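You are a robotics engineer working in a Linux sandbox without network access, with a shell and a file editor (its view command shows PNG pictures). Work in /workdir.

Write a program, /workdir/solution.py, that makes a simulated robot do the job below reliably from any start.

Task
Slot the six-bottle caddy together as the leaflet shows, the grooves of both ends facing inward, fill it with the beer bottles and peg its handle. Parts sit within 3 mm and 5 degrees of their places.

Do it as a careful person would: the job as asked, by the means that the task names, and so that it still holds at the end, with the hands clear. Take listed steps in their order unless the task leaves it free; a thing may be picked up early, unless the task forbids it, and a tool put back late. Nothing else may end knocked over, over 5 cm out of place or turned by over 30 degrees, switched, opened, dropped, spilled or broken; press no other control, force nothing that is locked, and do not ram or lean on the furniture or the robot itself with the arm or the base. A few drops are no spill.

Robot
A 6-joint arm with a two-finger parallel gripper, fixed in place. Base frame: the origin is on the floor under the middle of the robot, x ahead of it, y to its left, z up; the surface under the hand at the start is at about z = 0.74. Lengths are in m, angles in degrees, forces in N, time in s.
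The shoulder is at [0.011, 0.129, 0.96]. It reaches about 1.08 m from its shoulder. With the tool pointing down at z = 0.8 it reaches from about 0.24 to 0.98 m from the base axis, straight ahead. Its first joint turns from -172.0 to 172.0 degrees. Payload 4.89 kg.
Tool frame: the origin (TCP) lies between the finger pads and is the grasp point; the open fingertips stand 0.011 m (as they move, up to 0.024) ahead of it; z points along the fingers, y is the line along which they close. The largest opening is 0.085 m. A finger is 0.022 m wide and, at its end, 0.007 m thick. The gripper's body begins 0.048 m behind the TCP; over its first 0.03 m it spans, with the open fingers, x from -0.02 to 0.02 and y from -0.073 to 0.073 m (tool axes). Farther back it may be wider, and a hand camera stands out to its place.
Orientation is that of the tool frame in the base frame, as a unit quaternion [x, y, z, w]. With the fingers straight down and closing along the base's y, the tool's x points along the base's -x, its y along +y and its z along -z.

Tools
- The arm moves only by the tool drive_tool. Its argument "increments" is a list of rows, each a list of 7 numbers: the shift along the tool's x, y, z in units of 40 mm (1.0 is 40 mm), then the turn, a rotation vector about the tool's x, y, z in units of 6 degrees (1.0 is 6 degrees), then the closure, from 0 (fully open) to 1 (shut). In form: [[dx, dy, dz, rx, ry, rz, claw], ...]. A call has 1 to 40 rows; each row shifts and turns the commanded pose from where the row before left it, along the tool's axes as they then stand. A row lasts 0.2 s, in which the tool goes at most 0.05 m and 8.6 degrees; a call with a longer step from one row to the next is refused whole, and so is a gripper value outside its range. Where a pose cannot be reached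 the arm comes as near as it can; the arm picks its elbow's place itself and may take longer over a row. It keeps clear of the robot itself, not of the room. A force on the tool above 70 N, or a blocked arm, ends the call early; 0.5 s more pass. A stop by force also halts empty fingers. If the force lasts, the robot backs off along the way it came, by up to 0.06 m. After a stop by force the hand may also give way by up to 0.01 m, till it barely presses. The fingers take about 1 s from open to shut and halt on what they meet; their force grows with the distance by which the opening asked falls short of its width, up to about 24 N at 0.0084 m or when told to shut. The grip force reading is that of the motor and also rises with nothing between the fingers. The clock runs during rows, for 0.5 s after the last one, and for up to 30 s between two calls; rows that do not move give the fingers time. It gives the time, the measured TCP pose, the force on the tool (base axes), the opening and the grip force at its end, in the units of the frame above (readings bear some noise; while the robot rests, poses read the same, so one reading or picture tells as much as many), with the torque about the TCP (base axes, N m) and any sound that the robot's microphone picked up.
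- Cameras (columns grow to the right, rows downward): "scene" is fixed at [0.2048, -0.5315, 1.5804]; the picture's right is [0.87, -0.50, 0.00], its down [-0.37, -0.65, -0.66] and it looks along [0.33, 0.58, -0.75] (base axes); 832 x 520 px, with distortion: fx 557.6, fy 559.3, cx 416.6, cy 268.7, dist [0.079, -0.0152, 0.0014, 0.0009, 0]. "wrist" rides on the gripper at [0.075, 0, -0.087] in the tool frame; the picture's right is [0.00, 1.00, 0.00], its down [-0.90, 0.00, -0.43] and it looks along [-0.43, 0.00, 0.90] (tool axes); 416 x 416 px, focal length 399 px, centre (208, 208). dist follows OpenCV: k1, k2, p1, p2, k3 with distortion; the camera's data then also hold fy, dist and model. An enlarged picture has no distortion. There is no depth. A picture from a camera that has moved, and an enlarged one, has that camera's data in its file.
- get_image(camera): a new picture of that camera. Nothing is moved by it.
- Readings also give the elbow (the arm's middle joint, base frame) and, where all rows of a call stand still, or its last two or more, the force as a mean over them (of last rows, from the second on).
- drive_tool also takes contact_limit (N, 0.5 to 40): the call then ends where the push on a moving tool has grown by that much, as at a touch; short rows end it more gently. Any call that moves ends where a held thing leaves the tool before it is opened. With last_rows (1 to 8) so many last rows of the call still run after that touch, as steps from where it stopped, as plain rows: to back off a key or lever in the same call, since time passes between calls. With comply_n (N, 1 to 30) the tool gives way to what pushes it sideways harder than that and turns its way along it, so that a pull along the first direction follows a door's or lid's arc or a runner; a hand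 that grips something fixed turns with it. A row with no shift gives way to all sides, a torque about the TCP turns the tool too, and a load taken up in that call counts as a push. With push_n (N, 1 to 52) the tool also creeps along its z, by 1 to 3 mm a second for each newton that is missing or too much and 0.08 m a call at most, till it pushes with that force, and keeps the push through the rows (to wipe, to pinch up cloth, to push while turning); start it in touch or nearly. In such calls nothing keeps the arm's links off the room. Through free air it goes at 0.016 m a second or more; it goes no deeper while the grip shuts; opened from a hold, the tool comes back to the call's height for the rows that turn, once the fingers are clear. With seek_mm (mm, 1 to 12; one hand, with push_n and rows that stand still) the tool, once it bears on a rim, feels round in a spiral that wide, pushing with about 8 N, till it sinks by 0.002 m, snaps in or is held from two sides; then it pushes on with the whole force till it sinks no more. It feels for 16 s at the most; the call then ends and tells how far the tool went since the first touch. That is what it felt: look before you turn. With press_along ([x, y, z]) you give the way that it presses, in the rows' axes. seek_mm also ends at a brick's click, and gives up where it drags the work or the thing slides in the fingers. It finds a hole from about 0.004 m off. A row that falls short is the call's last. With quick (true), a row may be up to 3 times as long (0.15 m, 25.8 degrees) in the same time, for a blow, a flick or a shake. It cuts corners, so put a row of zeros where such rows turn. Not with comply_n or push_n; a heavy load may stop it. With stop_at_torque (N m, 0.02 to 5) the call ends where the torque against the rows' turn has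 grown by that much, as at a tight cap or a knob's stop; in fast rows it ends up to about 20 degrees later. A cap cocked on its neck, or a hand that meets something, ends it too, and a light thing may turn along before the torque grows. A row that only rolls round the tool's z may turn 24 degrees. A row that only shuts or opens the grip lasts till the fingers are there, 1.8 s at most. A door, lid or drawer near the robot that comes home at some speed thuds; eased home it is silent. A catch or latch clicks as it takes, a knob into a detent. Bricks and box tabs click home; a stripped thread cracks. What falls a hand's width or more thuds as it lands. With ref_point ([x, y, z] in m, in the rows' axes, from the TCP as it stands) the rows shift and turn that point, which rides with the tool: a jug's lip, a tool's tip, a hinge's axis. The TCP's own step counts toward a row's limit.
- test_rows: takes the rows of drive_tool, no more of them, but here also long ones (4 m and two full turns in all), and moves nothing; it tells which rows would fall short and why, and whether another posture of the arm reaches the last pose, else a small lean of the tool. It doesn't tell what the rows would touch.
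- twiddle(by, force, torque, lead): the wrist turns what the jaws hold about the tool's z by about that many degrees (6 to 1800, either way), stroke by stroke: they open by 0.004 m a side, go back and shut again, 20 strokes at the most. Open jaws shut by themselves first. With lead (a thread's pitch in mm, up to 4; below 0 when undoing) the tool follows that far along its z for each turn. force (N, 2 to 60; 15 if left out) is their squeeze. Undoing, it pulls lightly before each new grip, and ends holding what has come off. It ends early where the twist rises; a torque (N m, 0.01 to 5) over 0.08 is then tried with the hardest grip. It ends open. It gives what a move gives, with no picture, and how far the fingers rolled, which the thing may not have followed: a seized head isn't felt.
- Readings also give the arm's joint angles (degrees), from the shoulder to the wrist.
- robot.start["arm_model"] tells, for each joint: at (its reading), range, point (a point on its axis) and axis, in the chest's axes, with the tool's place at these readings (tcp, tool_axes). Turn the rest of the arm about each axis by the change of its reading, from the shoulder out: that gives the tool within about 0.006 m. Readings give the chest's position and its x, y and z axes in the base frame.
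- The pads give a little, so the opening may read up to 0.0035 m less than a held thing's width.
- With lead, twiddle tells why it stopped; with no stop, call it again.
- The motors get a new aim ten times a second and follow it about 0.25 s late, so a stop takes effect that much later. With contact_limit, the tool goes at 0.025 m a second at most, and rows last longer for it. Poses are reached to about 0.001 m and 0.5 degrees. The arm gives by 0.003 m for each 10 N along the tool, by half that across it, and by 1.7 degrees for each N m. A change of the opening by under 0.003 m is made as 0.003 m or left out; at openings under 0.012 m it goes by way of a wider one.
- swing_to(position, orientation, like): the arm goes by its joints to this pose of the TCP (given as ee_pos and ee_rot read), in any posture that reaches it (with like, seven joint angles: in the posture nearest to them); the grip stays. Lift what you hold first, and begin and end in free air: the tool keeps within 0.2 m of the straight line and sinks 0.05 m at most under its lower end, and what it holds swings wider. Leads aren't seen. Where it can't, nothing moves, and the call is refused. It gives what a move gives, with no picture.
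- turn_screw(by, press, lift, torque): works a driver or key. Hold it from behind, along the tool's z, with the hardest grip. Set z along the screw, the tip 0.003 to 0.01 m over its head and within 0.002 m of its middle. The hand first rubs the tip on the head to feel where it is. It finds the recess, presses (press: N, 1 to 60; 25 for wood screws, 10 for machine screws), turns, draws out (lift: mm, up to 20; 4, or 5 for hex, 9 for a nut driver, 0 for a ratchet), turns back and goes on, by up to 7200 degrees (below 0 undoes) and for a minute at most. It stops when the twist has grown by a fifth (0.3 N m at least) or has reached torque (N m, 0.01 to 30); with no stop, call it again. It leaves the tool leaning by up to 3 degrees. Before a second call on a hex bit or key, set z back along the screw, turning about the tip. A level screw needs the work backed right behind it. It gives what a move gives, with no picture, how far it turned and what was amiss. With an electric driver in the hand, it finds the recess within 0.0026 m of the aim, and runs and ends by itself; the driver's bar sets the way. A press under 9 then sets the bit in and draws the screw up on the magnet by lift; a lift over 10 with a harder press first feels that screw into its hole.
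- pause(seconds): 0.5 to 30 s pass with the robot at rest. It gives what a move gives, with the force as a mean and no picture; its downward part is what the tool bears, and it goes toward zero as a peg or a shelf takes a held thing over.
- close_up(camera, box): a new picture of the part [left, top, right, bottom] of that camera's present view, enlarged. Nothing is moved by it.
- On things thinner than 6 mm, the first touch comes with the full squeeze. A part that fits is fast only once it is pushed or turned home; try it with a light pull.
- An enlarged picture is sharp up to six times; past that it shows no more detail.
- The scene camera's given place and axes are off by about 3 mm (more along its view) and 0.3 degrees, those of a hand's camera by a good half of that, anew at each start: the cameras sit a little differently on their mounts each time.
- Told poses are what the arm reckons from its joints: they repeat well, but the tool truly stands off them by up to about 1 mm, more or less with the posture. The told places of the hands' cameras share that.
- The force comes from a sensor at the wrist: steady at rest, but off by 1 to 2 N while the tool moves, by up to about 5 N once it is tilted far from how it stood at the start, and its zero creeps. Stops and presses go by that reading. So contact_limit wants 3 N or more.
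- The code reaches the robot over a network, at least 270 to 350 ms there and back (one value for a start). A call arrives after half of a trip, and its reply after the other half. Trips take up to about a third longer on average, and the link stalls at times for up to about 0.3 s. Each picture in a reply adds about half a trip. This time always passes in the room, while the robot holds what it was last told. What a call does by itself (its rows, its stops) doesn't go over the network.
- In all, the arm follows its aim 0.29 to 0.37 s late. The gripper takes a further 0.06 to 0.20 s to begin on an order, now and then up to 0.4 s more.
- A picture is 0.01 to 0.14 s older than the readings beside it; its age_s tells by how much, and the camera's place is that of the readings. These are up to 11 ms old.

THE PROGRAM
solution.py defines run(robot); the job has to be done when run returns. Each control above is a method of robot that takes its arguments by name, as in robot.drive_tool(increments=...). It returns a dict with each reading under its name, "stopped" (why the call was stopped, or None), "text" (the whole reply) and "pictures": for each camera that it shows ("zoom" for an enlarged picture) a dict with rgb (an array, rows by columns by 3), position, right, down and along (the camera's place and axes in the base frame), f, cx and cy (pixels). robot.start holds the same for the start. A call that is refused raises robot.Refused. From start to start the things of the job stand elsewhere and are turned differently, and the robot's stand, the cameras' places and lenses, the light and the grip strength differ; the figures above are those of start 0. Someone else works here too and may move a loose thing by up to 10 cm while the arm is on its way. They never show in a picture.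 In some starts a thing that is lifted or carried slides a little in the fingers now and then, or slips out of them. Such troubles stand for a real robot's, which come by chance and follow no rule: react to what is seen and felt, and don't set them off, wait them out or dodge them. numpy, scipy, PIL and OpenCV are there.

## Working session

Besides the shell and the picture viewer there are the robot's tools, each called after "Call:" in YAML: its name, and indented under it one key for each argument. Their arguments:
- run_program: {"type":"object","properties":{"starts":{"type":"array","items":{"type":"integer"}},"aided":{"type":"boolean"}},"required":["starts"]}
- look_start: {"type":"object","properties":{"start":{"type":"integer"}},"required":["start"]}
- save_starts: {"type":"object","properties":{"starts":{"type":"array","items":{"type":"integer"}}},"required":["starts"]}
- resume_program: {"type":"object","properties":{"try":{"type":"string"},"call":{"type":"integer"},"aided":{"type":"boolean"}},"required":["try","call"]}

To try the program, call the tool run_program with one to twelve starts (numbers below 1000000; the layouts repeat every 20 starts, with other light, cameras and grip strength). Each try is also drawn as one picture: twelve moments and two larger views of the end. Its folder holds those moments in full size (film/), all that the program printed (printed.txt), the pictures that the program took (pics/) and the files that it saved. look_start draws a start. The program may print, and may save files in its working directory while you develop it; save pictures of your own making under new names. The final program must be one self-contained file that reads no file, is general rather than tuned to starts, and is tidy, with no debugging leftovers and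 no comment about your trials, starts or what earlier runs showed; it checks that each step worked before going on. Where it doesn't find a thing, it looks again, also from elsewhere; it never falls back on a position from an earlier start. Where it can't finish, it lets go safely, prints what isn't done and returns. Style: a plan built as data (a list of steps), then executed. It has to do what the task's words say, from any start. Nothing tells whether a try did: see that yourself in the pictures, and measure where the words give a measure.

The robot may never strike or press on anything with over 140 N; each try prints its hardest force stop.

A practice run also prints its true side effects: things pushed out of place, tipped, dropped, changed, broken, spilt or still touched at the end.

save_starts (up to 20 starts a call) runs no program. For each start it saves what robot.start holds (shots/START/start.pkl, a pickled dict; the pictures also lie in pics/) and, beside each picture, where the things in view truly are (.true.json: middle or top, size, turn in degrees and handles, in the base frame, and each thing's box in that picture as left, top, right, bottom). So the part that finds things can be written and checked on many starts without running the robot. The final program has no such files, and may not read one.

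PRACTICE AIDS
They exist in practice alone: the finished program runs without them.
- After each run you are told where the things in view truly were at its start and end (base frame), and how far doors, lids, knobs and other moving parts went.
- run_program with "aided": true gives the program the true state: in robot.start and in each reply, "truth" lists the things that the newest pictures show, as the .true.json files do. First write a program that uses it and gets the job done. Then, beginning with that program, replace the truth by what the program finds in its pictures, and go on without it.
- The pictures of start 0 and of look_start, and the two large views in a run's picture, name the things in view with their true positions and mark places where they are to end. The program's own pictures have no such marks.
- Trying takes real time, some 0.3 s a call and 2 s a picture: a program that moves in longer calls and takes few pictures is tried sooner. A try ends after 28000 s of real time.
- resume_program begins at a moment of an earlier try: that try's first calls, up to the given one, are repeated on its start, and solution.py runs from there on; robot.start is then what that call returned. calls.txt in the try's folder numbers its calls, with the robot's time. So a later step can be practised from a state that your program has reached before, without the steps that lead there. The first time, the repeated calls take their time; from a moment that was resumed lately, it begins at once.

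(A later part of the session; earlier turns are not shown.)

Call:
run_program:
  starts: [21,22,23,24,25,26,27,28,29,30,31,32]
  aided: true

```text
start 21: the program did not end by itself; ended at 14 s after 6 calls; force stops 0; side effects: none; picture: runs/025_start21/film.png
truly, at the start (base frame, m): caddy floor middle [0.765, 0.198, 0.749], turned -171.0 degrees; caddy end middle [0.782, 0.608, 0.854], turned -90.0 degrees; handle peg middle [0.672, -0.032, 0.766], turned 90.0 degrees; caddy end middle [0.782, -0.236, 0.854], turned 90.0 degrees; handle peg middle [0.772, -0.032, 0.766], turned 90.0 degrees; maple slat middle [0.764, 0.524, 0.765], turned 0.0 degrees; maple slat middle [0.764, 0.422, 0.765], turned 0.0 degrees; red slat middle [0.764, 0.558, 0.765], turned 0.0 degrees; red slat middle [0.764, 0.456, 0.765], turned 0.0 degrees; maple slat middle [0.764, 0.388, 0.765], turned 0.0 degrees; maple slat middle [0.764, 0.49, 0.765], turned 0.0 degrees; long divider middle [0.585, 0.49, 0.784], turned -90.0 degrees; short divider middle [0.629, 0.563, 0.781], turned -90.0 degrees; short divider middle [0.629, 0.417, 0.781], turned -90.0 degrees; small beer bottle middle [0.622, -0.092, 0.837], turned -150.0 degrees; small beer bottle middle [0.722, -0.092, 0.837], turned -125.0 degrees
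truly, at the end (base frame, m): caddy floor middle [0.765, 0.198, 0.749], turned -171.0 degrees; caddy end middle [0.782, 0.608, 0.854], turned -90.0 degrees; handle peg middle [0.672, -0.032, 0.766], turned 90.0 degrees; caddy end middle [0.782, -0.236, 0.854], turned 90.0 degrees; handle peg middle [0.772, -0.032, 0.766], turned 90.0 degrees; maple slat middle [0.764, 0.524, 0.765], turned 0.0 degrees; maple slat middle [0.764, 0.422, 0.765], turned 0.0 degrees; red slat middle [0.764, 0.558, 0.765], turned 0.0 degrees; red slat middle [0.764, 0.456, 0.765], turned 0.0 degrees; maple slat middle [0.764, 0.388, 0.765], turned 0.0 degrees; maple slat middle [0.764, 0.49, 0.765], turned 0.0 degrees; long divider middle [0.585, 0.49, 0.784], turned -90.0 degrees; short divider middle [0.629, 0.563, 0.781], turned -90.0 degrees; short divider middle [0.629, 0.417, 0.781], turned -90.0 degrees; small beer bottle middle [0.622, -0.092, 0.837], turned -150.0 degrees; small beer bottle middle [0.722, -0.092, 0.837], turned -125.0 degrees

start 22: the program ran to its end; ended at 1376 s after 578 calls; force stops 0; side effects: caddy bar is still touched; picture: runs/025_start22/film.png
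truly, at the start (base frame, m): caddy floor middle [0.706, 0.08, 0.749], turned -87.0 degrees; caddy end middle [0.688, 0.504, 0.854], turned -96.0 degrees; handle peg middle [0.551, -0.148, 0.766], turned 92.0 degrees; caddy end middle [0.668, -0.348, 0.854], turned 92.0 degrees; handle peg middle [0.65, -0.145, 0.766], turned 92.0 degrees; maple slat middle [0.661, 0.423, 0.765], turned -6.0 degrees; maple slat middle [0.65, 0.321, 0.765], turned -6.0 degrees; red slat middle [0.665, 0.456, 0.765], turned -6.0 degrees; red slat middle [0.653, 0.355, 0.765], turned -6.0 degrees; maple slat middle [0.646, 0.287, 0.765], turned -6.0 degrees; maple slat middle [0.657, 0.389, 0.765], turned -6.0 degrees; long divider middle [0.479, 0.409, 0.784], turned -96.0 degrees; short divider middle [0.531, 0.476, 0.781], turned -96.0 degrees; short divider middle [0.515, 0.331, 0.781], turned -96.0 degrees; small beer bottle middle [0.503, -0.21, 0.837], turned -148.0 degrees; small beer bottle middle [0.603, -0.207, 0.837], turned -123.0 degrees
truly, at the end (base frame, m): caddy floor middle [0.707, 0.079, 0.749], turned -87.0 degrees; caddy end middle [0.714, -0.104, 0.903], turned 96.0 degrees; handle peg middle [0.551, -0.148, 0.766], turned 92.0 degrees; caddy end middle [0.712, -0.023, 0.852], turned 93.0 degrees; handle peg middle [0.65, -0.145, 0.766], turned 92.0 degrees; red slat middle [0.636, 0.078, 0.8], turned -85.0 degrees; maple slat middle [0.591, 0.08, 0.743], turned -78.0 degrees; maple slat middle [0.637, 0.077, 0.772], turned 95.0 degrees; small beer bottle middle [0.667, 0.08, 0.841], turned -91.0 degrees; small beer bottle middle [0.681, 0.133, 0.843], turned 3.0 degrees; small beer bottle middle [0.739, 0.147, 0.841], turned -52.0 degrees; oak handle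 bar middle [0.717, -0.159, 0.983], turned 93.0 degrees; caddy bottle rack middle [0.603, -0.225, 0.754], turned -88.0 degrees; steel finial middle [0.778, -0.459, 0.766], turned 90.0 degrees; red collar middle [0.714, -0.459, 0.758], turned 90.0 degrees; walnut grip middle [0.842, -0.459, 0.783], turned 90.0 degrees
18 544 the handle caught on its way
18 551 the caddy is not where it was
18 567 the caddy is not where it was
18 576 the caddy is not where it was

start 23: the program ran to its end; ended at 749 s after 316 calls; force stops 0; side effects: caddy cross0 is still touched; picture: runs/025_start23/film.png
truly, at the start (base frame, m): caddy floor middle [0.653, 0.07, 0.749], turned -164.0 degrees; caddy end middle [0.704, 0.507, 0.854], turned -94.0 degrees; handle peg middle [0.572, -0.14, 0.766], turned 92.0 degrees; caddy end middle [0.688, -0.341, 0.854], turned 92.0 degrees; handle peg middle [0.672, -0.137, 0.766], turned 92.0 degrees; maple slat middle [0.68, 0.424, 0.765], turned -4.0 degrees; maple slat middle [0.673, 0.323, 0.765], turned -4.0 degrees; red slat middle [0.683, 0.458, 0.765], turned -4.0 degrees; red slat middle [0.675, 0.356, 0.765], turned -4.0 degrees; maple slat middle [0.671, 0.289, 0.765], turned -4.0 degrees; maple slat middle [0.678, 0.39, 0.765], turned -4.0 degrees; long divider middle [0.499, 0.403, 0.784], turned -94.0 degrees; short divider middle [0.549, 0.473, 0.781], turned -94.0 degrees; short divider middle [0.538, 0.327, 0.781], turned -94.0 degrees; small beer bottle middle [0.523, -0.201, 0.837], turned -148.0 degrees; small beer bottle middle [0.623, -0.198, 0.837], turned -123.0 degrees
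truly, at the end (base frame, m): caddy floor middle [0.654, 0.07, 0.749], turned -164.0 degrees; caddy end middle [0.752, 0.098, 0.852], turned -164.0 degrees; handle peg middle [0.572, -0.14, 0.766], turned 92.0 degrees; caddy end middle [0.555, 0.042, 0.852], turned 16.0 degrees; handle peg middle [0.672, -0.137, 0.766], turned 92.0 degrees; maple slat middle [0.672, 0.007, 0.772], turned 16.0 degrees; maple slat middle [0.672, 0.007, 0.828], turned 16.0 degrees; red slat middle [0.672, 0.007, 0.8], turned 16.0 degrees; red slat middle [0.636, 0.133, 0.8], turned 16.0 degrees; maple slat middle [0.636, 0.133, 0.828], turned 16.0 degrees; maple slat middle [0.635, 0.133, 0.772], turned 16.0 degrees; long divider middle [0.654, 0.07, 0.785], turned -164.0 degrees; short divider middle [0.548, 0.473, 0.887], turned -94.0 degrees; short divider middle [0.538, 0.327, 0.781], turned -94.0 degrees; small beer bottle middle [0.523, -0.201, 0.837], turned -148.0 degrees; small beer bottle middle [0.623, -0.198, 0.837], turned -123.0 degrees
10 305 no room for the hand at the place of the short divider
10 308 no room for the hand at the place of the short divider
10 311 no room for the hand at the place of the short divider
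10 314 no room for the hand at the place of the short divider

start 24: the program ran to its end; ended at 1724 s after 877 calls; force stops 0; side effects: caddy bar is still touched; picture: runs/025_start24/film.png
truly, at the start (base frame, m): caddy floor middle [0.748, 0.14, 0.749], turned -88.0 degrees; caddy end middle [0.773, 0.559, 0.854], turned -91.0 degrees; handle peg middle [0.61, -0.356, 0.746], turned 178.0 degrees; caddy end middle [0.776, -0.299, 0.854], turned 87.0 degrees; handle peg middle [0.776, -0.095, 0.766], turned 87.0 degrees; maple slat middle [0.754, 0.475, 0.765], turned -1.0 degrees; maple slat middle [0.753, 0.373, 0.765], turned -1.0 degrees; red slat middle [0.755, 0.509, 0.765], turned -1.0 degrees; red slat middle [0.753, 0.407, 0.765], turned -1.0 degrees; maple slat middle [0.752, 0.339, 0.765], turned -1.0 degrees; maple slat middle [0.754, 0.441, 0.765], turned -1.0 degrees; long divider middle [0.575, 0.444, 0.784], turned -91.0 degrees; short divider middle [0.62, 0.516, 0.781], turned -91.0 degrees; short divider middle [0.618, 0.37, 0.781], turned -91.0 degrees; small beer bottle middle [0.623, -0.147, 0.837], turned -153.0 degrees; small beer bottle middle [0.723, -0.152, 0.837], turned -128.0 degrees
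truly, at the end (base frame, m): caddy floor middle [0.748, 0.14, 0.749], turned -88.0 degrees; caddy end middle [0.757, -0.065, 0.916], turned 94.0 degrees; handle peg middle [0.61, -0.356, 0.746], turned 178.0 degrees; caddy end middle [0.744, 0.242, 0.852], turned -87.0 degrees; handle peg middle [0.776, -0.095, 0.766], turned 87.0 degrees; maple slat middle [0.814, 0.142, 0.772], turned -88.0 degrees; maple slat middle [0.815, 0.143, 0.828], turned -88.0 degrees; red slat middle [0.815, 0.143, 0.8], turned -88.0 degrees; red slat middle [0.683, 0.137, 0.8], turned -88.0 degrees; maple slat middle [0.683, 0.137, 0.828], turned -88.0 degrees; maple slat middle [0.683, 0.136, 0.772], turned -88.0 degrees; long divider middle [0.749, 0.139, 0.785], turned 92.0 degrees; short divider middle [0.75, 0.106, 0.788], turned -178.0 degrees; small beer bottle middle [0.718, 0.068, 0.841], turned -179.0 degrees; small beer bottle middle [0.716, 0.138, 0.841], turned -93.0 degrees; small beer bottle middle [0.712, 0.206, 0.841], turned -9.0 degrees
18 833 the handle caught on its way
18 852 the handle caught on its way
18 869 the handle caught on its way
18 875 the caddy is not where it was

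start 25: the program ran to its end; ended at 459 s after 206 calls; force stops 0; side effects: caddy slat0 is still touched; picture: runs/025_start25/film.png
truly, at the start (base frame, m): caddy floor middle [0.758, 0.101, 0.749], turned 2.0 degrees; caddy end middle [0.82, 0.503, 0.854], turned -95.0 degrees; handle peg middle [0.631, -0.149, 0.766], turned 96.0 degrees; caddy end middle [0.762, -0.34, 0.854], turned 96.0 degrees; handle peg middle [0.884, -0.269, 0.762], turned 107.0 degrees; maple slat middle [0.794, 0.421, 0.765], turned -5.0 degrees; maple slat middle [0.785, 0.319, 0.765], turned -5.0 degrees; red slat middle [0.797, 0.454, 0.765], turned -5.0 degrees; red slat middle [0.788, 0.353, 0.765], turned -5.0 degrees; maple slat middle [0.781, 0.285, 0.765], turned -5.0 degrees; maple slat middle [0.791, 0.387, 0.765], turned -5.0 degrees; long divider middle [0.613, 0.403, 0.784], turned -95.0 degrees; short divider middle [0.663, 0.472, 0.781], turned -95.0 degrees; short divider middle [0.65, 0.326, 0.781], turned -95.0 degrees; small beer bottle middle [0.588, -0.214, 0.837], turned -144.0 degrees; small beer bottle middle [0.687, -0.203, 0.837], turned -119.0 degrees
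truly, at the end (base frame, m): caddy floor middle [0.758, 0.101, 0.749], turned 2.0 degrees; caddy end middle [0.656, 0.098, 0.852], turned 2.0 degrees; handle peg middle [0.631, -0.149, 0.766], turned 96.0 degrees; caddy end middle [0.861, 0.105, 0.852], turned -178.0 degrees; handle peg middle [0.884, -0.269, 0.762], turned 107.0 degrees; maple slat middle [0.773, 0.037, 0.817], turned 2.0 degrees; maple slat middle [0.785, 0.319, 0.765], turned -5.0 degrees; red slat middle [0.797, 0.454, 0.765], turned -5.0 degrees; red slat middle [0.788, 0.353, 0.765], turned -5.0 degrees; maple slat middle [0.781, 0.285, 0.765], turned -5.0 degrees; maple slat middle [0.791, 0.387, 0.765], turned -5.0 degrees; long divider middle [0.613, 0.403, 0.784], turned -95.0 degrees; short divider middle [0.663, 0.472, 0.781], turned -95.0 degrees; short divider middle [0.65, 0.326, 0.781], turned -95.0 degrees; small beer bottle middle [0.588, -0.214, 0.837], turned -144.0 degrees; small beer bottle middle [0.687, -0.203, 0.837], turned -119.0 degrees
3 153 the maple slat caught on its way
3 171 the maple slat caught on its way
3 184 the maple slat caught on its way
3 204 the maple slat caught on its way

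start 26: the program ran to its end; ended at 219 s after 94 calls; force stops 0; side effects: caddy end1 is still touched; picture: runs/025_start26/film.png
truly, at the start (base frame, m): caddy floor middle [0.612, 0.131, 0.749], turned -92.0 degrees; caddy end middle [0.661, 0.553, 0.854], turned -94.0 degrees; handle peg middle [0.522, -0.082, 0.766], turned 90.0 degrees; caddy end middle [0.632, -0.286, 0.854], turned 90.0 degrees; maple slat middle [0.638, 0.47, 0.765], turned -4.0 degrees; maple slat middle [0.631, 0.368, 0.765], turned -4.0 degrees; red slat middle [0.64, 0.504, 0.765], turned -4.0 degrees; red slat middle [0.633, 0.402, 0.765], turned -4.0 degrees; maple slat middle [0.629, 0.334, 0.765], turned -4.0 degrees; maple slat middle [0.635, 0.436, 0.765], turned -4.0 degrees; long divider middle [0.457, 0.447, 0.784], turned -94.0 degrees; short divider middle [0.505, 0.517, 0.781], turned -94.0 degrees; short divider middle [0.496, 0.371, 0.781], turned -94.0 degrees; small beer bottle middle [0.472, -0.142, 0.837], turned -150.0 degrees; small beer bottle middle [0.572, -0.142, 0.837], turned -125.0 degrees; small beer bottle middle [0.672, -0.142, 0.837], turned -100.0 degrees
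truly, at the end (base frame, m): caddy floor middle [0.613, 0.131, 0.749], turned -92.0 degrees; caddy end middle [0.617, 0.233, 0.852], turned -92.0 degrees; handle peg middle [0.522, -0.082, 0.766], turned 90.0 degrees; caddy end middle [0.61, 0.03, 0.867], turned 88.0 degrees; maple slat middle [0.638, 0.47, 0.765], turned -4.0 degrees; maple slat middle [0.631, 0.368, 0.765], turned -4.0 degrees; red slat middle [0.64, 0.504, 0.765], turned -4.0 degrees; red slat middle [0.633, 0.402, 0.765], turned -4.0 degrees; maple slat middle [0.629, 0.334, 0.765], turned -4.0 degrees; maple slat middle [0.635, 0.436, 0.765], turned -4.0 degrees; long divider middle [0.457, 0.447, 0.784], turned -94.0 degrees; short divider middle [0.505, 0.517, 0.781], turned -94.0 degrees; short divider middle [0.496, 0.371, 0.781], turned -94.0 degrees; small beer bottle middle [0.472, -0.142, 0.837], turned -150.0 degrees; small beer bottle middle [0.572, -0.142, 0.837], turned -125.0 degrees; small beer bottle middle [0.672, -0.142, 0.837], turned -100.0 degrees
2 68 the end caught on its way
2 76 the end caught on its way
2 84 the end caught on its way
2 92 the end caught on its way

start 27: the program ran to its end; ended at 703 s after 288 calls; force stops 0; side effects: caddy cross0 is still touched; picture: runs/025_start27/film.png
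truly, at the start (base frame, m): caddy floor middle [0.642, 0.181, 0.749], turned -99.0 degrees; caddy end middle [0.711, 0.601, 0.854], turned -95.0 degrees; handle peg middle [0.563, -0.045, 0.766], turned 90.0 degrees; caddy end middle [0.672, -0.249, 0.854], turned 90.0 degrees; handle peg middle [0.663, -0.045, 0.766], turned 90.0 degrees; maple slat middle [0.685, 0.519, 0.765], turned -5.0 degrees; maple slat middle [0.676, 0.418, 0.765], turned -5.0 degrees; red slat middle [0.688, 0.553, 0.765], turned -5.0 degrees; red slat middle [0.679, 0.451, 0.765], turned -5.0 degrees; maple slat middle [0.673, 0.384, 0.765], turned -5.0 degrees; maple slat middle [0.682, 0.485, 0.765], turned -5.0 degrees; long divider middle [0.504, 0.501, 0.784], turned -95.0 degrees; short divider middle [0.554, 0.57, 0.781], turned -95.0 degrees; short divider middle [0.541, 0.425, 0.781], turned -95.0 degrees; small beer bottle middle [0.513, -0.104, 0.837], turned -150.0 degrees; small beer bottle middle [0.613, -0.105, 0.837], turned -125.0 degrees
truly, at the end (base frame, m): caddy floor middle [0.642, 0.181, 0.749], turned -99.0 degrees; caddy end middle [0.626, 0.08, 0.852], turned 81.0 degrees; handle peg middle [0.563, -0.045, 0.766], turned 90.0 degrees; caddy end middle [0.658, 0.282, 0.852], turned -99.0 degrees; handle peg middle [0.663, -0.045, 0.766], turned 90.0 degrees; maple slat middle [0.707, 0.17, 0.772], turned 81.0 degrees; maple slat middle [0.707, 0.17, 0.828], turned 81.0 degrees; red slat middle [0.707, 0.171, 0.8], turned 81.0 degrees; red slat middle [0.578, 0.191, 0.8], turned 81.0 degrees; maple slat middle [0.577, 0.19, 0.828], turned 81.0 degrees; maple slat middle [0.577, 0.191, 0.772], turned 81.0 degrees; long divider middle [0.642, 0.18, 0.785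], turned -99.0 degrees; short divider middle [0.554, 0.57, 0.887], turned -95.0 degrees; short divider middle [0.541, 0.425, 0.781], turned -95.0 degrees; small beer bottle middle [0.513, -0.104, 0.837], turned -150.0 degrees; small beer bottle middle [0.613, -0.105, 0.837], turned -125.0 degrees
10 277 no room for the hand at the place of the short divider
10 280 no room for the hand at the place of the short divider
10 283 no room for the hand at the place of the short divider
10 286 no room for the hand at the place of the short divider

start 28: the program ran to its end; ended at 1145 s after 500 calls; force stops 0; side effects: none; picture: runs/025_start28/film.png
truly, at the start (base frame, m): caddy floor middle [0.705, 0.06, 0.749], turned -169.0 degrees; caddy end middle [0.742, 0.513, 0.854], turned -88.0 degrees; handle peg middle [0.637, -0.141, 0.766], turned 90.0 degrees; caddy end middle [0.745, -0.346, 0.854], turned 90.0 degrees; handle peg middle [0.737, -0.142, 0.766], turned 90.0 degrees; maple slat middle [0.727, 0.429, 0.765], turned 2.0 degrees; maple slat middle [0.731, 0.327, 0.765], turned 2.0 degrees; red slat middle [0.726, 0.463, 0.765], turned 2.0 degrees; red slat middle [0.73, 0.361, 0.765], turned 2.0 degrees; maple slat middle [0.732, 0.293, 0.765], turned 2.0 degrees; maple slat middle [0.728, 0.395, 0.765], turned 2.0 degrees; long divider middle [0.549, 0.388, 0.784], turned -88.0 degrees; short divider middle [0.59, 0.462, 0.781], turned -88.0 degrees; short divider middle [0.596, 0.317, 0.781], turned -88.0 degrees; small beer bottle middle [0.587, -0.201, 0.837], turned -150.0 degrees; small beer bottle middle [0.687, -0.202, 0.837], turned -125.0 degrees
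truly, at the end (base frame, m): caddy floor middle [0.705, 0.06, 0.749], turned -169.0 degrees; caddy end middle [0.806, 0.079, 0.852], turned -169.0 degrees; handle peg middle [0.637, -0.141, 0.766], turned 90.0 degrees; caddy end middle [0.605, 0.041, 0.852], turned 11.0 degrees; handle peg middle [0.737, -0.142, 0.766], turned 90.0 degrees; maple slat middle [0.718, -0.005, 0.772], turned 11.0 degrees; maple slat middle [0.718, -0.005, 0.828], turned 11.0 degrees; red slat middle [0.718, -0.005, 0.8], turned 11.0 degrees; red slat middle [0.693, 0.124, 0.8], turned 11.0 degrees; maple slat middle [0.694, 0.125, 0.828], turned 11.0 degrees; maple slat middle [0.694, 0.124, 0.772], turned 11.0 degrees; long divider middle [0.706, 0.06, 0.785], turned -169.0 degrees; short divider middle [0.673, 0.054, 0.788], turned -79.0 degrees; short divider middle [0.739, 0.066, 0.788], turned 100.0 degrees; small beer bottle middle [0.636, 0.081, 0.841], turned -109.0 degrees; small beer bottle middle [0.702, 0.093, 0.841], turned -85.0 degrees
18 498 the handle slipped out of the fingers

start 29: the program ran to its end; ended at 1323 s after 557 calls; force stops 0; side effects: caddy bar is still touched; picture: runs/025_start29/film.png
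truly, at the start (base frame, m): caddy floor middle [0.738, 0.189, 0.749], turned -92.0 degrees; caddy end middle [0.782, 0.608, 0.854], turned -90.0 degrees; handle peg middle [0.639, -0.036, 0.766], turned 91.0 degrees; caddy end middle [0.753, -0.238, 0.854], turned 91.0 degrees; handle peg middle [0.739, -0.035, 0.766], turned 91.0 degrees; maple slat middle [0.764, 0.524, 0.765], turned 0.0 degrees; maple slat middle [0.764, 0.422, 0.765], turned 0.0 degrees; red slat middle [0.764, 0.558, 0.765], turned 0.0 degrees; red slat middle [0.764, 0.456, 0.765], turned 0.0 degrees; maple slat middle [0.764, 0.388, 0.765], turned 0.0 degrees; maple slat middle [0.764, 0.49, 0.765], turned 0.0 degrees; long divider middle [0.585, 0.49, 0.784], turned -90.0 degrees; short divider middle [0.629, 0.563, 0.781], turned -90.0 degrees; short divider middle [0.629, 0.417, 0.781], turned -90.0 degrees; small beer bottle middle [0.59, -0.097, 0.837], turned -149.0 degrees; small beer bottle middle [0.69, -0.095, 0.837], turned -124.0 degrees
truly, at the end (base frame, m): caddy floor middle [0.738, 0.189, 0.749], turned -92.0 degrees; caddy end middle [0.732, 0.013, 0.896], turned 88.0 degrees; handle peg middle [0.639, -0.036, 0.766], turned 91.0 degrees; caddy end middle [0.742, 0.295, 0.852], turned -92.0 degrees; maple slat middle [0.805, 0.189, 0.828], turned 88.0 degrees; red slat middle [0.673, 0.193, 0.8], turned 88.0 degrees; maple slat middle [0.673, 0.194, 0.828], turned 88.0 degrees; maple slat middle [0.673, 0.192, 0.772], turned -92.0 degrees; long divider middle [0.738, 0.188, 0.785], turned -92.0 degrees; short divider middle [0.737, 0.155, 0.788], turned -2.0 degrees; short divider middle [0.74, 0.222, 0.788], turned 178.0 degrees; small beer bottle middle [0.703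, 0.122, 0.841], turned 178.0 degrees; small beer bottle middle [0.707, 0.188, 0.841], turned -97.0 degrees; small beer bottle middle [0.708, 0.258, 0.841], turned -12.0 degrees; small beer bottle middle [0.77, 0.123, 0.841], turned 13.0 degrees; small beer bottle middle [0.773, 0.186, 0.841], turned -22.0 degrees
18 531 the handle caught on its way
18 537 the caddy is not where it was
18 546 the caddy is not where it was
18 555 the caddy is not where it was

start 30: the program ran to its end; ended at 1152 s after 577 calls; force stops 0; side effects: caddy cross0 is still touched; picture: runs/025_start30/film.png
truly, at the start (base frame, m): caddy floor middle [0.75, 0.134, 0.749], turned -98.0 degrees; caddy end middle [0.732, 0.558, 0.854], turned -90.0 degrees; caddy end middle [0.716, -0.297, 0.854], turned 89.0 degrees; handle peg middle [0.709, -0.093, 0.766], turned 89.0 degrees; maple slat middle [0.714, 0.474, 0.765], turned 0.0 degrees; maple slat middle [0.714, 0.372, 0.765], turned 0.0 degrees; red slat middle [0.714, 0.508, 0.765], turned 0.0 degrees; red slat middle [0.714, 0.406, 0.765], turned 0.0 degrees; maple slat middle [0.714, 0.338, 0.765], turned 0.0 degrees; maple slat middle [0.714, 0.44, 0.765], turned 0.0 degrees; long divider middle [0.535, 0.44, 0.784], turned -90.0 degrees; short divider middle [0.579, 0.513, 0.781], turned -90.0 degrees; short divider middle [0.579, 0.367, 0.781], turned -90.0 degrees; small beer bottle middle [0.558, -0.151, 0.837], turned -151.0 degrees; small beer bottle middle [0.658, -0.152, 0.837], turned -126.0 degrees; small beer bottle middle [0.758, -0.153, 0.837], turned -101.0 degrees
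truly, at the end (base frame, m): caddy floor middle [0.751, 0.134, 0.749], turned -97.0 degrees; caddy end middle [0.764, 0.236, 0.852], turned -98.0 degrees; caddy end middle [0.737, 0.033, 0.852], turned 83.0 degrees; handle peg middle [0.709, -0.093, 0.766], turned 89.0 degrees; maple slat middle [0.816, 0.125, 0.772], turned 83.0 degrees; maple slat middle [0.816, 0.126, 0.828], turned 82.0 degrees; red slat middle [0.816, 0.126, 0.8], turned 83.0 degrees; red slat middle [0.686, 0.143, 0.8], turned 82.0 degrees; maple slat middle [0.685, 0.144, 0.828], turned 83.0 degrees; maple slat middle [0.685, 0.143, 0.772], turned 82.0 degrees; long divider middle [0.75, 0.134, 0.785], turned 83.0 degrees; short divider middle [0.568, 0.513, 0.781], turned -90.0 degrees; short divider middle [0.569, 0.367, 0.781], turned -90.0 degrees; small beer bottle middle [0.558, -0.151, 0.837], turned -151.0 degrees; small beer bottle middle [0.658, -0.152, 0.837], turned -126.0 degrees; small beer bottle middle [0.758, -0.153, 0.837], turned -101.0 degrees
8 370 the maple slat does not go in
10 551 the fingers met something at the short divider
10 559 the fingers met something at the short divider
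10 567 the fingers met something at the short divider
10 575 the fingers met something at the short divider

start 31: the program did not end by itself; ended at 15 s after 6 calls; force stops 0; side effects: none; picture: runs/025_start31/film.png
truly, at the start (base frame, m): caddy floor middle [0.76, 0.034, 0.749], turned -95.0 degrees; caddy end middle [0.782, 0.458, 0.854], turned -90.0 degrees; handle peg middle [0.793, -0.413, 0.762], turned -49.0 degrees; caddy end middle [0.782, -0.386, 0.854], turned 90.0 degrees; handle peg middle [0.596, -0.447, 0.746], turned 8.0 degrees; maple slat middle [0.764, 0.374, 0.765], turned 0.0 degrees; maple slat middle [0.764, 0.272, 0.765], turned 0.0 degrees; red slat middle [0.764, 0.408, 0.765], turned 0.0 degrees; red slat middle [0.764, 0.306, 0.765], turned 0.0 degrees; maple slat middle [0.764, 0.238, 0.765], turned 0.0 degrees; maple slat middle [0.764, 0.34, 0.765], turned 0.0 degrees; long divider middle [0.585, 0.34, 0.784], turned -90.0 degrees; short divider middle [0.629, 0.413, 0.781], turned -90.0 degrees; short divider middle [0.629, 0.267, 0.781], turned -90.0 degrees; small beer bottle middle [0.622, -0.242, 0.837], turned -150.0 degrees; small beer bottle middle [0.722, -0.242, 0.837], turned -125.0 degrees
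truly, at the end (base frame, m): caddy floor middle [0.76, 0.034, 0.749], turned -95.0 degrees; caddy end middle [0.782, 0.458, 0.854], turned -90.0 degrees; handle peg middle [0.793, -0.413, 0.762], turned -49.0 degrees; caddy end middle [0.782, -0.386, 0.854], turned 90.0 degrees; handle peg middle [0.596, -0.447, 0.746], turned 8.0 degrees; maple slat middle [0.764, 0.374, 0.765], turned 0.0 degrees; maple slat middle [0.764, 0.272, 0.765], turned 0.0 degrees; red slat middle [0.764, 0.408, 0.765], turned 0.0 degrees; red slat middle [0.764, 0.306, 0.765], turned 0.0 degrees; maple slat middle [0.764, 0.238, 0.765], turned 0.0 degrees; maple slat middle [0.764, 0.34, 0.765], turned 0.0 degrees; short divider middle [0.629, 0.267, 0.781], turned -90.0 degrees; small beer bottle middle [0.622, -0.242, 0.837], turned -150.0 degrees; small beer bottle middle [0.722, -0.242, 0.837], turned -125.0 degrees; small beer bottle middle [0.822, -0.242, 0.837], turned -100.0 degrees; small beer bottle middle [0.622, -0.318, 0.837], turned -75.0 degrees

start 32: the program did not end by itself; ended at 15 s after 6 calls; force stops 0; side effects: none; picture: runs/025_start32/film.png
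truly, at the start (base frame, m): caddy floor middle [0.7, 0.037, 0.749], turned -80.0 degrees; caddy end middle [0.732, 0.458, 0.854], turned -90.0 degrees; handle peg middle [0.628, -0.194, 0.766], turned 92.0 degrees; caddy end middle [0.744, -0.395, 0.854], turned 92.0 degrees; handle peg middle [0.728, -0.191, 0.766], turned 92.0 degrees; maple slat middle [0.714, 0.374, 0.765], turned 0.0 degrees; maple slat middle [0.714, 0.272, 0.765], turned 0.0 degrees; red slat middle [0.714, 0.408, 0.765], turned 0.0 degrees; red slat middle [0.714, 0.306, 0.765], turned 0.0 degrees; maple slat middle [0.714, 0.238, 0.765], turned 0.0 degrees; maple slat middle [0.714, 0.34, 0.765], turned 0.0 degrees; long divider middle [0.535, 0.34, 0.784], turned -90.0 degrees; short divider middle [0.579, 0.413, 0.781], turned -90.0 degrees; short divider middle [0.579, 0.267, 0.781], turned -90.0 degrees; small beer bottle middle [0.58, -0.255, 0.837], turned -148.0 degrees; small beer bottle middle [0.68, -0.253, 0.837], turned -123.0 degrees
truly, at the end (base frame, m): caddy floor middle [0.7, 0.037, 0.749], turned -80.0 degrees; caddy end middle [0.732, 0.458, 0.854], turned -90.0 degrees; handle peg middle [0.628, -0.194, 0.766], turned 92.0 degrees; caddy end middle [0.744, -0.395, 0.854], turned 92.0 degrees; handle peg middle [0.728, -0.191, 0.766], turned 92.0 degrees; maple slat middle [0.714, 0.374, 0.765], turned 0.0 degrees; maple slat middle [0.714, 0.272, 0.765], turned 0.0 degrees; red slat middle [0.714, 0.408, 0.765], turned 0.0 degrees; red slat middle [0.714, 0.306, 0.765], turned 0.0 degrees; maple slat middle [0.714, 0.238, 0.765], turned 0.0 degrees; maple slat middle [0.714, 0.34, 0.765], turned 0.0 degrees; long divider middle [0.535, 0.34, 0.784], turned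 -90.0 degrees; short divider middle [0.579, 0.413, 0.781], turned -90.0 degrees; short divider middle [0.579, 0.267, 0.781], turned -90.0 degrees; small beer bottle middle [0.58, -0.255, 0.837], turned -148.0 degrees; small beer bottle middle [0.68, -0.253, 0.837], turned -123.0 degrees
```

```bash
cd /workdir; free -m | head -2; tail -3 runs/025_start21/printed.txt; ls runs/025_start21 | head -20 | tr '\n' ' '; for r in 22 24 29; do echo == $r; awk '/^STEP 18/,/TROUBLE/' runs/025_start$r/log.txt | grep -v "  fit" | tail -7 | cut -c1-170; done; echo == 28;  awk '/^STEP 18/,/TROUBLE/' runs/025_start28/log.txt | grep -v "  fit" | tail -7 | cut -c1-170; grep -E "^(STEP 1 |STEP 12|STEP 18)" runs/025_start22/log.txt
```

```text
               total        used        free      shared  buff/cache   available
Mem:            3984         350        2990          13         877        3634
calls.txt film film.png fits.pkl log.txt order.txt pics printed.txt solution.py state0.pkl truth.pkl == 22
  align 540 [-0.24 -0.29  0.16]
   d541 t1250 r2 [694.2 346.  952.9] F [0.1 1.6 0.2] M [ 0.06 -0.    0.05] w14.7    
   d542 t1252 r2 [694.4 339.2 952.9] F [0.4 1.1 1.9] M [-0.28 -0.06  0.08] w14.7    
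   d543 t1253 r1 [694.3 335.7 953.1] F [0.5 1.7 0.4] M [-0.04 -0.08  0.14] w14.7    
  feel [] level 238.6 left 225.0 miss [-224.96   -0.03    0.96] felt [0. 0. 0. 0. 0. 0.]
   d544 t1258 r31 [697.  274.1 952.7] F [0.3 1.4 0.3] M [ 0.04 -0.05  0.05] w14.7 {'contact_limit': 4.0} stopped in row 18: the force on the tool changed by as much  {'st
TROUBLE 544 Trouble('the handle caught on its way')
== 24
  align 829 [-0.12  0.06 -0.22]
   d830 t1649 r2 [ 759.1 -128.6  951.4] F [ 1.9 -0.7 -1.7] M [ 0.04 -0.01 -0.1 ] w14.7    
   d831 t1650 r2 [ 759.1 -123.3  951.6] F [ 2.1 -0.6 -1.8] M [ 0.01 -0.01 -0.09] w14.7    
   d832 t1652 r2 [ 759.1 -117.5  951.3] F [ 1.3 -0.5 -1.7] M [ 0.02  0.04 -0.01] w14.7    
  feel [] level 238.6 left 224.0 miss [-223.97   -0.36    0.16] felt [0. 0. 0. 0. 0. 0.]
   d833 t1657 r31 [754.8 -34.7 951.7] F [ 1.9 -0.7 -0.7] M [ 0.16  0.06 -0.02] w14.7 {'contact_limit': 4.0} stopped in row 23: the force on the tool changed by as much  {
TROUBLE 833 Trouble('the handle caught on its way')
== 29
  align 527 [-0.02 -0.09 -0.08]
   d528 t1241 r2 [729.4 -79.3 953.1] F [ 0.3  0.  -1.3] M [-0.06  0.02  0.  ] w14.8    
   d529 t1243 r2 [729.9 -73.4 952.6] F [ 0.2  0.1 -0.7] M [-0.04  0.06  0.07] w14.8    
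   d530 t1244 r2 [729.8 -66.7 952.6] F [ 0.6  0.2 -0.8] M [-0.01  0.07  0.07] w14.8    
  feel [] level 238.6 left 223.2 miss [-223.22    0.27    0.16] felt [0. 0. 0. 0. 0. 0.]
   d531 t1249 r31 [731.8  -6.5 953.3] F [0.5 0.5 0.6] M [0.21 0.05 0.02] w14.8 {'contact_limit': 4.0} stopped in row 18: the force on the tool changed by as much  {'stopp
TROUBLE 531 Trouble('the handle caught on its way')
== 28
   d491 t1127 r1 [634.9  79.9 970.8] F [-0.4  0.2 -1.3] M [0.03 0.04 0.  ] w25.5    
   d492 t1132 r21 [653.1 -98.7 841. ] F [-1.   0.  -0.3] M [ 0.05  0.03 -0.01] w25.5    
   d494 t1136 r9 [659.5 -99.8 797.3] F [-0.8  0.  -0.5] M [ 0.03  0.04 -0.  ] w25.5 {'contact_limit': 6}   
   d496 t1139 r1 [659.4 -99.7 797. ] F [-0.9  0.  -0.7] M [ 0.04  0.03 -0.01] w14.8    
   d497 t1141 r6 [659.1 -99.5 816.5] F [-0.6  0.  -1.4] M [ 0.05  0.07 -0.01] w14.8    
   d498 t1143 r24 [658.8 -99.8 870.5] F [-1.   0.3 -0.7] M [ 0.03  0.07 -0.03] w0.0  stopped in row 5: the held thing left the tool; the commande {'stopped in row 5': 'th
TROUBLE 498 Missing('the handle slipped out of the fingers')
STEP 1 end call 24 real 578
STEP 12 bottle call 378 real 1278
STEP 18 handle, first end call 525 real 1605
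```

```bash
cd /workdir; wc -l src/*.py dev/*.py dev/*.sh; cat src/a_geometry.py src/b_shapes.py
```

```text
    68 src/a_geometry.py
   204 src/b_shapes.py
   212 src/c_vision.py
   150 src/d_arm.py
    99 src/e_room.py
    65 src/f_parts.py
   266 src/g1_site.py
   300 src/g2_job.py
    26 src/h_plan.py
    48 dev/base.py
    22 dev/cal1.py
    16 dev/cal2.py
    16 dev/crop.py
    88 dev/debug.py
    82 dev/dims.py
    42 dev/feas.py
    14 dev/holds.py
    13 dev/lean.py
    22 dev/lib.py
    19 dev/show.py
    40 dev/t1.py
    35 dev/t2.py
    43 dev/t3.py
    17 dev/t4.py
    19 dev/t5.py
    23 dev/t6.py
    40 dev/tcommon.py
    18 dev/tips.py
    34 dev/util.py
     6 dev/build.sh
  2047 total
"""Builds the six-bottle caddy, fills it and pegs its handle.

Lengths are in mm and angles in degrees; a pose is a 4 x 4 matrix.
"""
from dataclasses import dataclass
from functools import lru_cache
from itertools import islice, product

import cv2
import numpy as np
from numpy.linalg import inv as inverse
from scipy.spatial import ConvexHull
from scipy.spatial.transform import Rotation


# ---------------------------------------------------------------- poses

def pose(x=0.0, y=0.0, z=0.0, yaw=0.0):
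    return motion([x, y, z, 0, 0, yaw])


def motion(v):
    """The pose of a shift v[:3] and a rotation vector v[3:]."""
    T = np.eye(4)
    T[:3, :3] = cv2.Rodrigues(np.radians(np.array(v[3:6], float)))[0]
    T[:3, 3] = v[:3]
    return T


def vector(T):
    return np.r_[T[:3, 3], Rotation.from_matrix(T[:3, :3]).as_rotvec(degrees=True)]


def apply(T, points):
    return np.asarray(points, float) @ T[:3, :3].T + T[:3, 3]


def shifted(T, shift):
    moved = T.copy()
    moved[:3, 3] += shift
    return moved


def along(T, x=0.0, y=0.0, z=0.0):
    """T shifted along its own axes."""
    return T @ pose(x, y, z)


def heading(T):
    return np.degrees(np.arctan2(T[1, 0], T[0, 0]))


def levelled(T):
    return pose(*T[:3, 3], heading(T))


def about_frame(frame, v):
    """The motion v, given in that frame, as one in the base frame."""
    return frame @ motion(v) @ inverse(frame)


def unit(v):
    return v / np.linalg.norm(v, axis=-1, keepdims=True)


UP = np.array([0.0, 0.0, 1.0])


# ---------------------------------------------------------------- shapes

ROUNDING = 1.2


class Shape:
    """Straight edges and round sections about z to look for, and convex solids that block and hide.

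    An edge is its two end points and, on a box, the normals of its two faces scaled by their widths.
    """

    def __init__(self):
        self.edges, self.tubes, self.solids = [], [], []
        self.skin = np.zeros((0, 3))

    def line(self, *points):
        self.edges += [np.array([a, b, (0, 0, 0), (0, 0, 0)], float) for a, b in zip(points, points[1:])]
        return self

    def loop(self, *points):
        return self.line(*points, points[0])

    def rim(self, xs, ys, z):
        return self.loop((xs[0], ys[0], z), (xs[1], ys[0], z), (xs[1], ys[1], z), (xs[0], ys[1], z))

    def ring(self, radius, z, x=0.0, y=0.0):
        return self.loop(*(circle(radius * 1.005, z, 24) + [x, y, 0]))

    def solid(self, points):
        hull = ConvexHull(points)
        self.solids.append(np.unique(hull.equations.round(6), axis=0))
        sides = hull.points[np.concatenate([hull.simplices[:, pair] for pair in ([0, 1], [1, 2], [2, 0])])]
        skin = np.concatenate([self.skin, hull.points, spaced(sides, 7.0)[0]])
        self.skin = skin[np.unique(np.floor(skin / 6), axis=0, return_index=True)[1]]
        return self

    def block(self, xs, ys, zs):
        return self.solid(list(product(xs, ys, zs)))

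    def box(self, xs, ys, zs):
        """A block with its twelve edges."""
        spans = np.array([xs, ys, zs], float)
        sizes = np.diff(spans)[:, 0]
        for (run, a, b), i, j in product(((0, 1, 2), (1, 2, 0), (2, 0, 1)), (0, 1), (0, 1)):
            edge = np.zeros((4, 3))
            edge[:2, run], edge[:2, a], edge[:2, b] = spans[run], spans[a, i], spans[b, j]
            edge[2, a], edge[3, b] = (2 * i - 1) * sizes[b], (2 * j - 1) * sizes[a]
            self.edges.append(edge)
        return self.block(xs, ys, zs)

    def tube(self, low, high, outlined=True):
        """A round section between two (radius, z) pairs."""
        if outlined:
            self.tubes.append((low, high))
        return self.solid(np.concatenate([circle(*low, 12), circle(*high, 12)]))

    def add(self, other, T):
        self.edges += [np.r_[apply(T, edge[:2]), edge[2:] @ T[:3, :3].T] for edge in other.edges]
        self.solids += [planes @ inverse(T) for planes in other.solids]
        self.skin = np.concatenate([self.skin, apply(T, other.skin)])
        return self

    def outline(self, spacing, eye):
        """Points, with tangents, along the edges and the round sections' outlines as seen from eye.

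        A box's edges are rounded; those that lie within its outline count only between two well-seen faces.
        """
        edges = np.reshape(self.edges, (-1, 4, 3))
        plain = ~edges[:, 2].any(1)
        ends, faces = edges[~plain, :2], edges[~plain, 2:]
        widths = np.einsum("efk,ek->ef", faces, unit(eye - ends.mean(1)))
        outer = widths.prod(1) < 0
        shares = np.where(outer[:, None], np.abs(widths / np.linalg.norm(faces, axis=2))[:, ::-1], 1)
        inset = ROUNDING * np.einsum("ef,efk->ek", 1 - unit(shares), unit(faces))
        edges = [*edges[plain, :2], *(ends - inset[:, None])[outer | (widths.min(1) > 9)]]
        for low, high in self.tubes:
            slope = (high[0] - low[0]) / (high[1] - low[1])
            share = (low[0] + slope * (eye[2] - low[1])) / max(np.hypot(*eye[:2]), 1e-6)
            if abs(share) < 0.9:
                for a in np.arctan2(eye[1], eye[0]) + np.arccos(share) * np.array([-1, 1]):
                    edges.append(np.array([(r * np.cos(a), r * np.sin(a), z) for r, z in (low, high)]))
        return spaced(np.array(edges), spacing)


def spaced(edges, spacing):
    """Points along the edges, their tangents, and how many points share the edge of each."""
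    spans = edges[:, 1] - edges[:, 0]
    counts = np.maximum(1, (np.linalg.norm(spans, axis=1) / spacing).astype(int))
    index = np.repeat(np.arange(len(edges)), counts)
    share = (np.arange(len(index)) - np.repeat(np.cumsum(counts) - counts, counts) + 0.5) / counts[index]
    return edges[index, 0] + share[:, None] * spans[index], unit(spans)[index], counts[index]


def circle(radius, z, count):
    turn = np.arange(count) * 2 * np.pi / count
    return np.column_stack([radius * np.cos(turn), radius * np.sin(turn), np.full(count, z)])


def about(half, middle=0.0):
    return middle - half, middle + half


TABLE_Z, FLOOR_Z, TRAY_Z = 740.0, 758.0, 760.0
END_X, GROOVE_Y, NOTCH_X, PEG_X = 102.3, 65.75, 33.6, 116.3
TENON, SHOULDER, HOLE_Z, END_TOP = 15.0, 90.0, 178.0, 203.0
HANDLE_HALF, HANDLE_HEIGHT = 130.3, 19.6


def floor_shape():
    """Origin: the middle of the top face; x runs from end to end."""
    shape = Shape().rim(about(123.1), about(85), 0).block(about(123), about(85), (-18, 0))
    for x in (-END_X, END_X):
        shape.rim(about(6.2, x), about(45.3), 0)
    return shape.rim(about(93.5), about(4.85), 0)


def end_shape():
    """Origin: where the tenon meets the board; the grooves face +x."""
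    shape, t = Shape(), 5.8
    half = [(56, SHOULDER), (25, 165.7), (25, 191.8), (14.8, END_TOP)]
    profile = half + [(-y, z) for y, z in half[::-1]]
    for x in (-t, t):
        shape.line(*[(x, y, z) for y, z in profile])
        shape.loop(*[(x, y * 8.05, HOLE_Z + z * 10.7) for y, z in ((-1, -1), (1, -1), (1, 1), (-1, 1))])
    for side in (-1, 1):
        near, far = side * (GROOVE_Y - 3.55), side * (GROOVE_Y + 3.55)
        top = [(-t, side * 56), (-t, side * 79), (t, side * 79), (t, far), (0.5, far), (0.5, near), (t, near),
               (t, side * 56)]
        shape.line(*[(x, y, SHOULDER) for x, y in top])
        for x, y in top[1:4] + top[6:7]:
            shape.line((x, y, 0), (x, y, SHOULDER))
        shape.line((-t, side * 14.8, END_TOP), (t, side * 14.8, END_TOP))
    shape.block(about(t), about(79), (0, SHOULDER)).block(about(t), about(45), (-TENON, 0))
    shape.solid([(x, y, z) for x in (-t, t) for y, z in profile[:2] + profile[-2:]])
    return shape.solid([(x, y, z) for x in (-t, t) for y, z in profile[1:-1]])


def long_divider_shape():
    """Origin: the middle of the top edge; the notches open upward."""
    shape, ys = Shape().box(about(92.7), about(4.35), (-66, 0)), about(4.35)
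    for x in (*about(5.3, -NOTCH_X), *about(5.3, NOTCH_X)):
        shape.line((x, ys[0], -30), (x, ys[0], 0), (x, ys[1], 0), (x, ys[1], -30))
    return shape


def handle_shape():
    """Origin: the middle of the top face."""
    shape = Shape().box(about(HANDLE_HALF), about(7.3), (-HANDLE_HEIGHT, 0))
    return shape.ring(4.05, 0, -PEG_X).ring(4.05, 0, PEG_X)


def bottle_shape():
    """Origin: the middle of the cap's top."""
    shape = Shape().ring(12.9, 0).ring(24.9, -165).tube((14.6, -6), (12.8, 0), False)
    profile = [(26, -166), (26, -85), (23, -67), (15.2, -48), (13.2, -33), (11.5, -6)]
    for low, high in zip(profile, profile[1:]):
        shape.tube(low, high)
    return shape


def peg_shape():
    """Origin: the middle of the head's top."""
    shape = Shape().ring(5.1, 0).tube((6.5, -1.5), (5.1, 0), False)
    return shape.tube((6.5, -28), (6.5, -1.5)).tube((3.5, -43.5), (3.5, -28))


FLOOR, END, LONG_DIVIDER = floor_shape(), end_shape(), long_divider_shape()
HANDLE, BOTTLE, PEG = handle_shape(), bottle_shape(), peg_shape()
SLAT = Shape().box(about(100.4), about(2.85), (-28, 0))
SHORT_DIVIDER = Shape().box(about(61.1), about(4.35), (-60, 0))
TRAY = Shape().rim(about(154), about(144), 0).block(about(154), about(144), (TABLE_Z - TRAY_Z, 0))
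TABLE = Shape().block((330, 1500), about(1200), (-40, 0))


def fingertip(opening):
    """How far the fingertips stand ahead of the TCP."""
    return float(np.interp(opening, [0, 15, 30, 45, 60, 85], [24, 23.8, 22.8, 21, 18.2, 11]))


@lru_cache(maxsize=None)
def fingers(opening, margin=0.0):
    """The fingers and their links in the tool frame."""
    shape, gap, tip = Shape(), opening / 2 - margin / 2, fingertip(opening) + margin
    wide, back = np.interp(opening, [10, 40, 85], [64, 68, 69]), np.interp(opening, [10, 40, 85], [-64, -72, -87])
    finger = [(gap, tip), (gap + 7.5 + margin, tip), (gap + 13 + margin, tip - 14), (gap + 13 + margin, tip - 40),
              (gap, tip - 40)]
    inner = [(gap, tip - 37), (gap + 17, tip - 37), (gap + 17, tip - 48), (20, -80), (6, -80), (6, -58)]
    outer = [(gap + 15, tip - 37), (gap + 33, tip - 41), (gap + 34, tip - 47), (wide, back + 3), (wide, back - 7),
             (30, -95), (gap + 10, tip - 50)]
    for side, (half, profile) in product((-1, 1), ((11, finger), (19.5, inner), (14, outer))):
        shape.solid([(x, side * y, z) for x in about(half + margin) for y, z in profile])
    return shape


def palm_shape():
    """The gripper's body with its camera, in the tool frame."""
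    shape = Shape().block(about(20), about(42), (-85, -48)).tube((40, -200), (40, -76), False)
    shape.block((-59, -35), about(22), (-122, -78)).block((30, 85), about(7), (-130, -98))
    return shape.block((58, 103), about(15), (-118, -73))


PALM = palm_shape()
```

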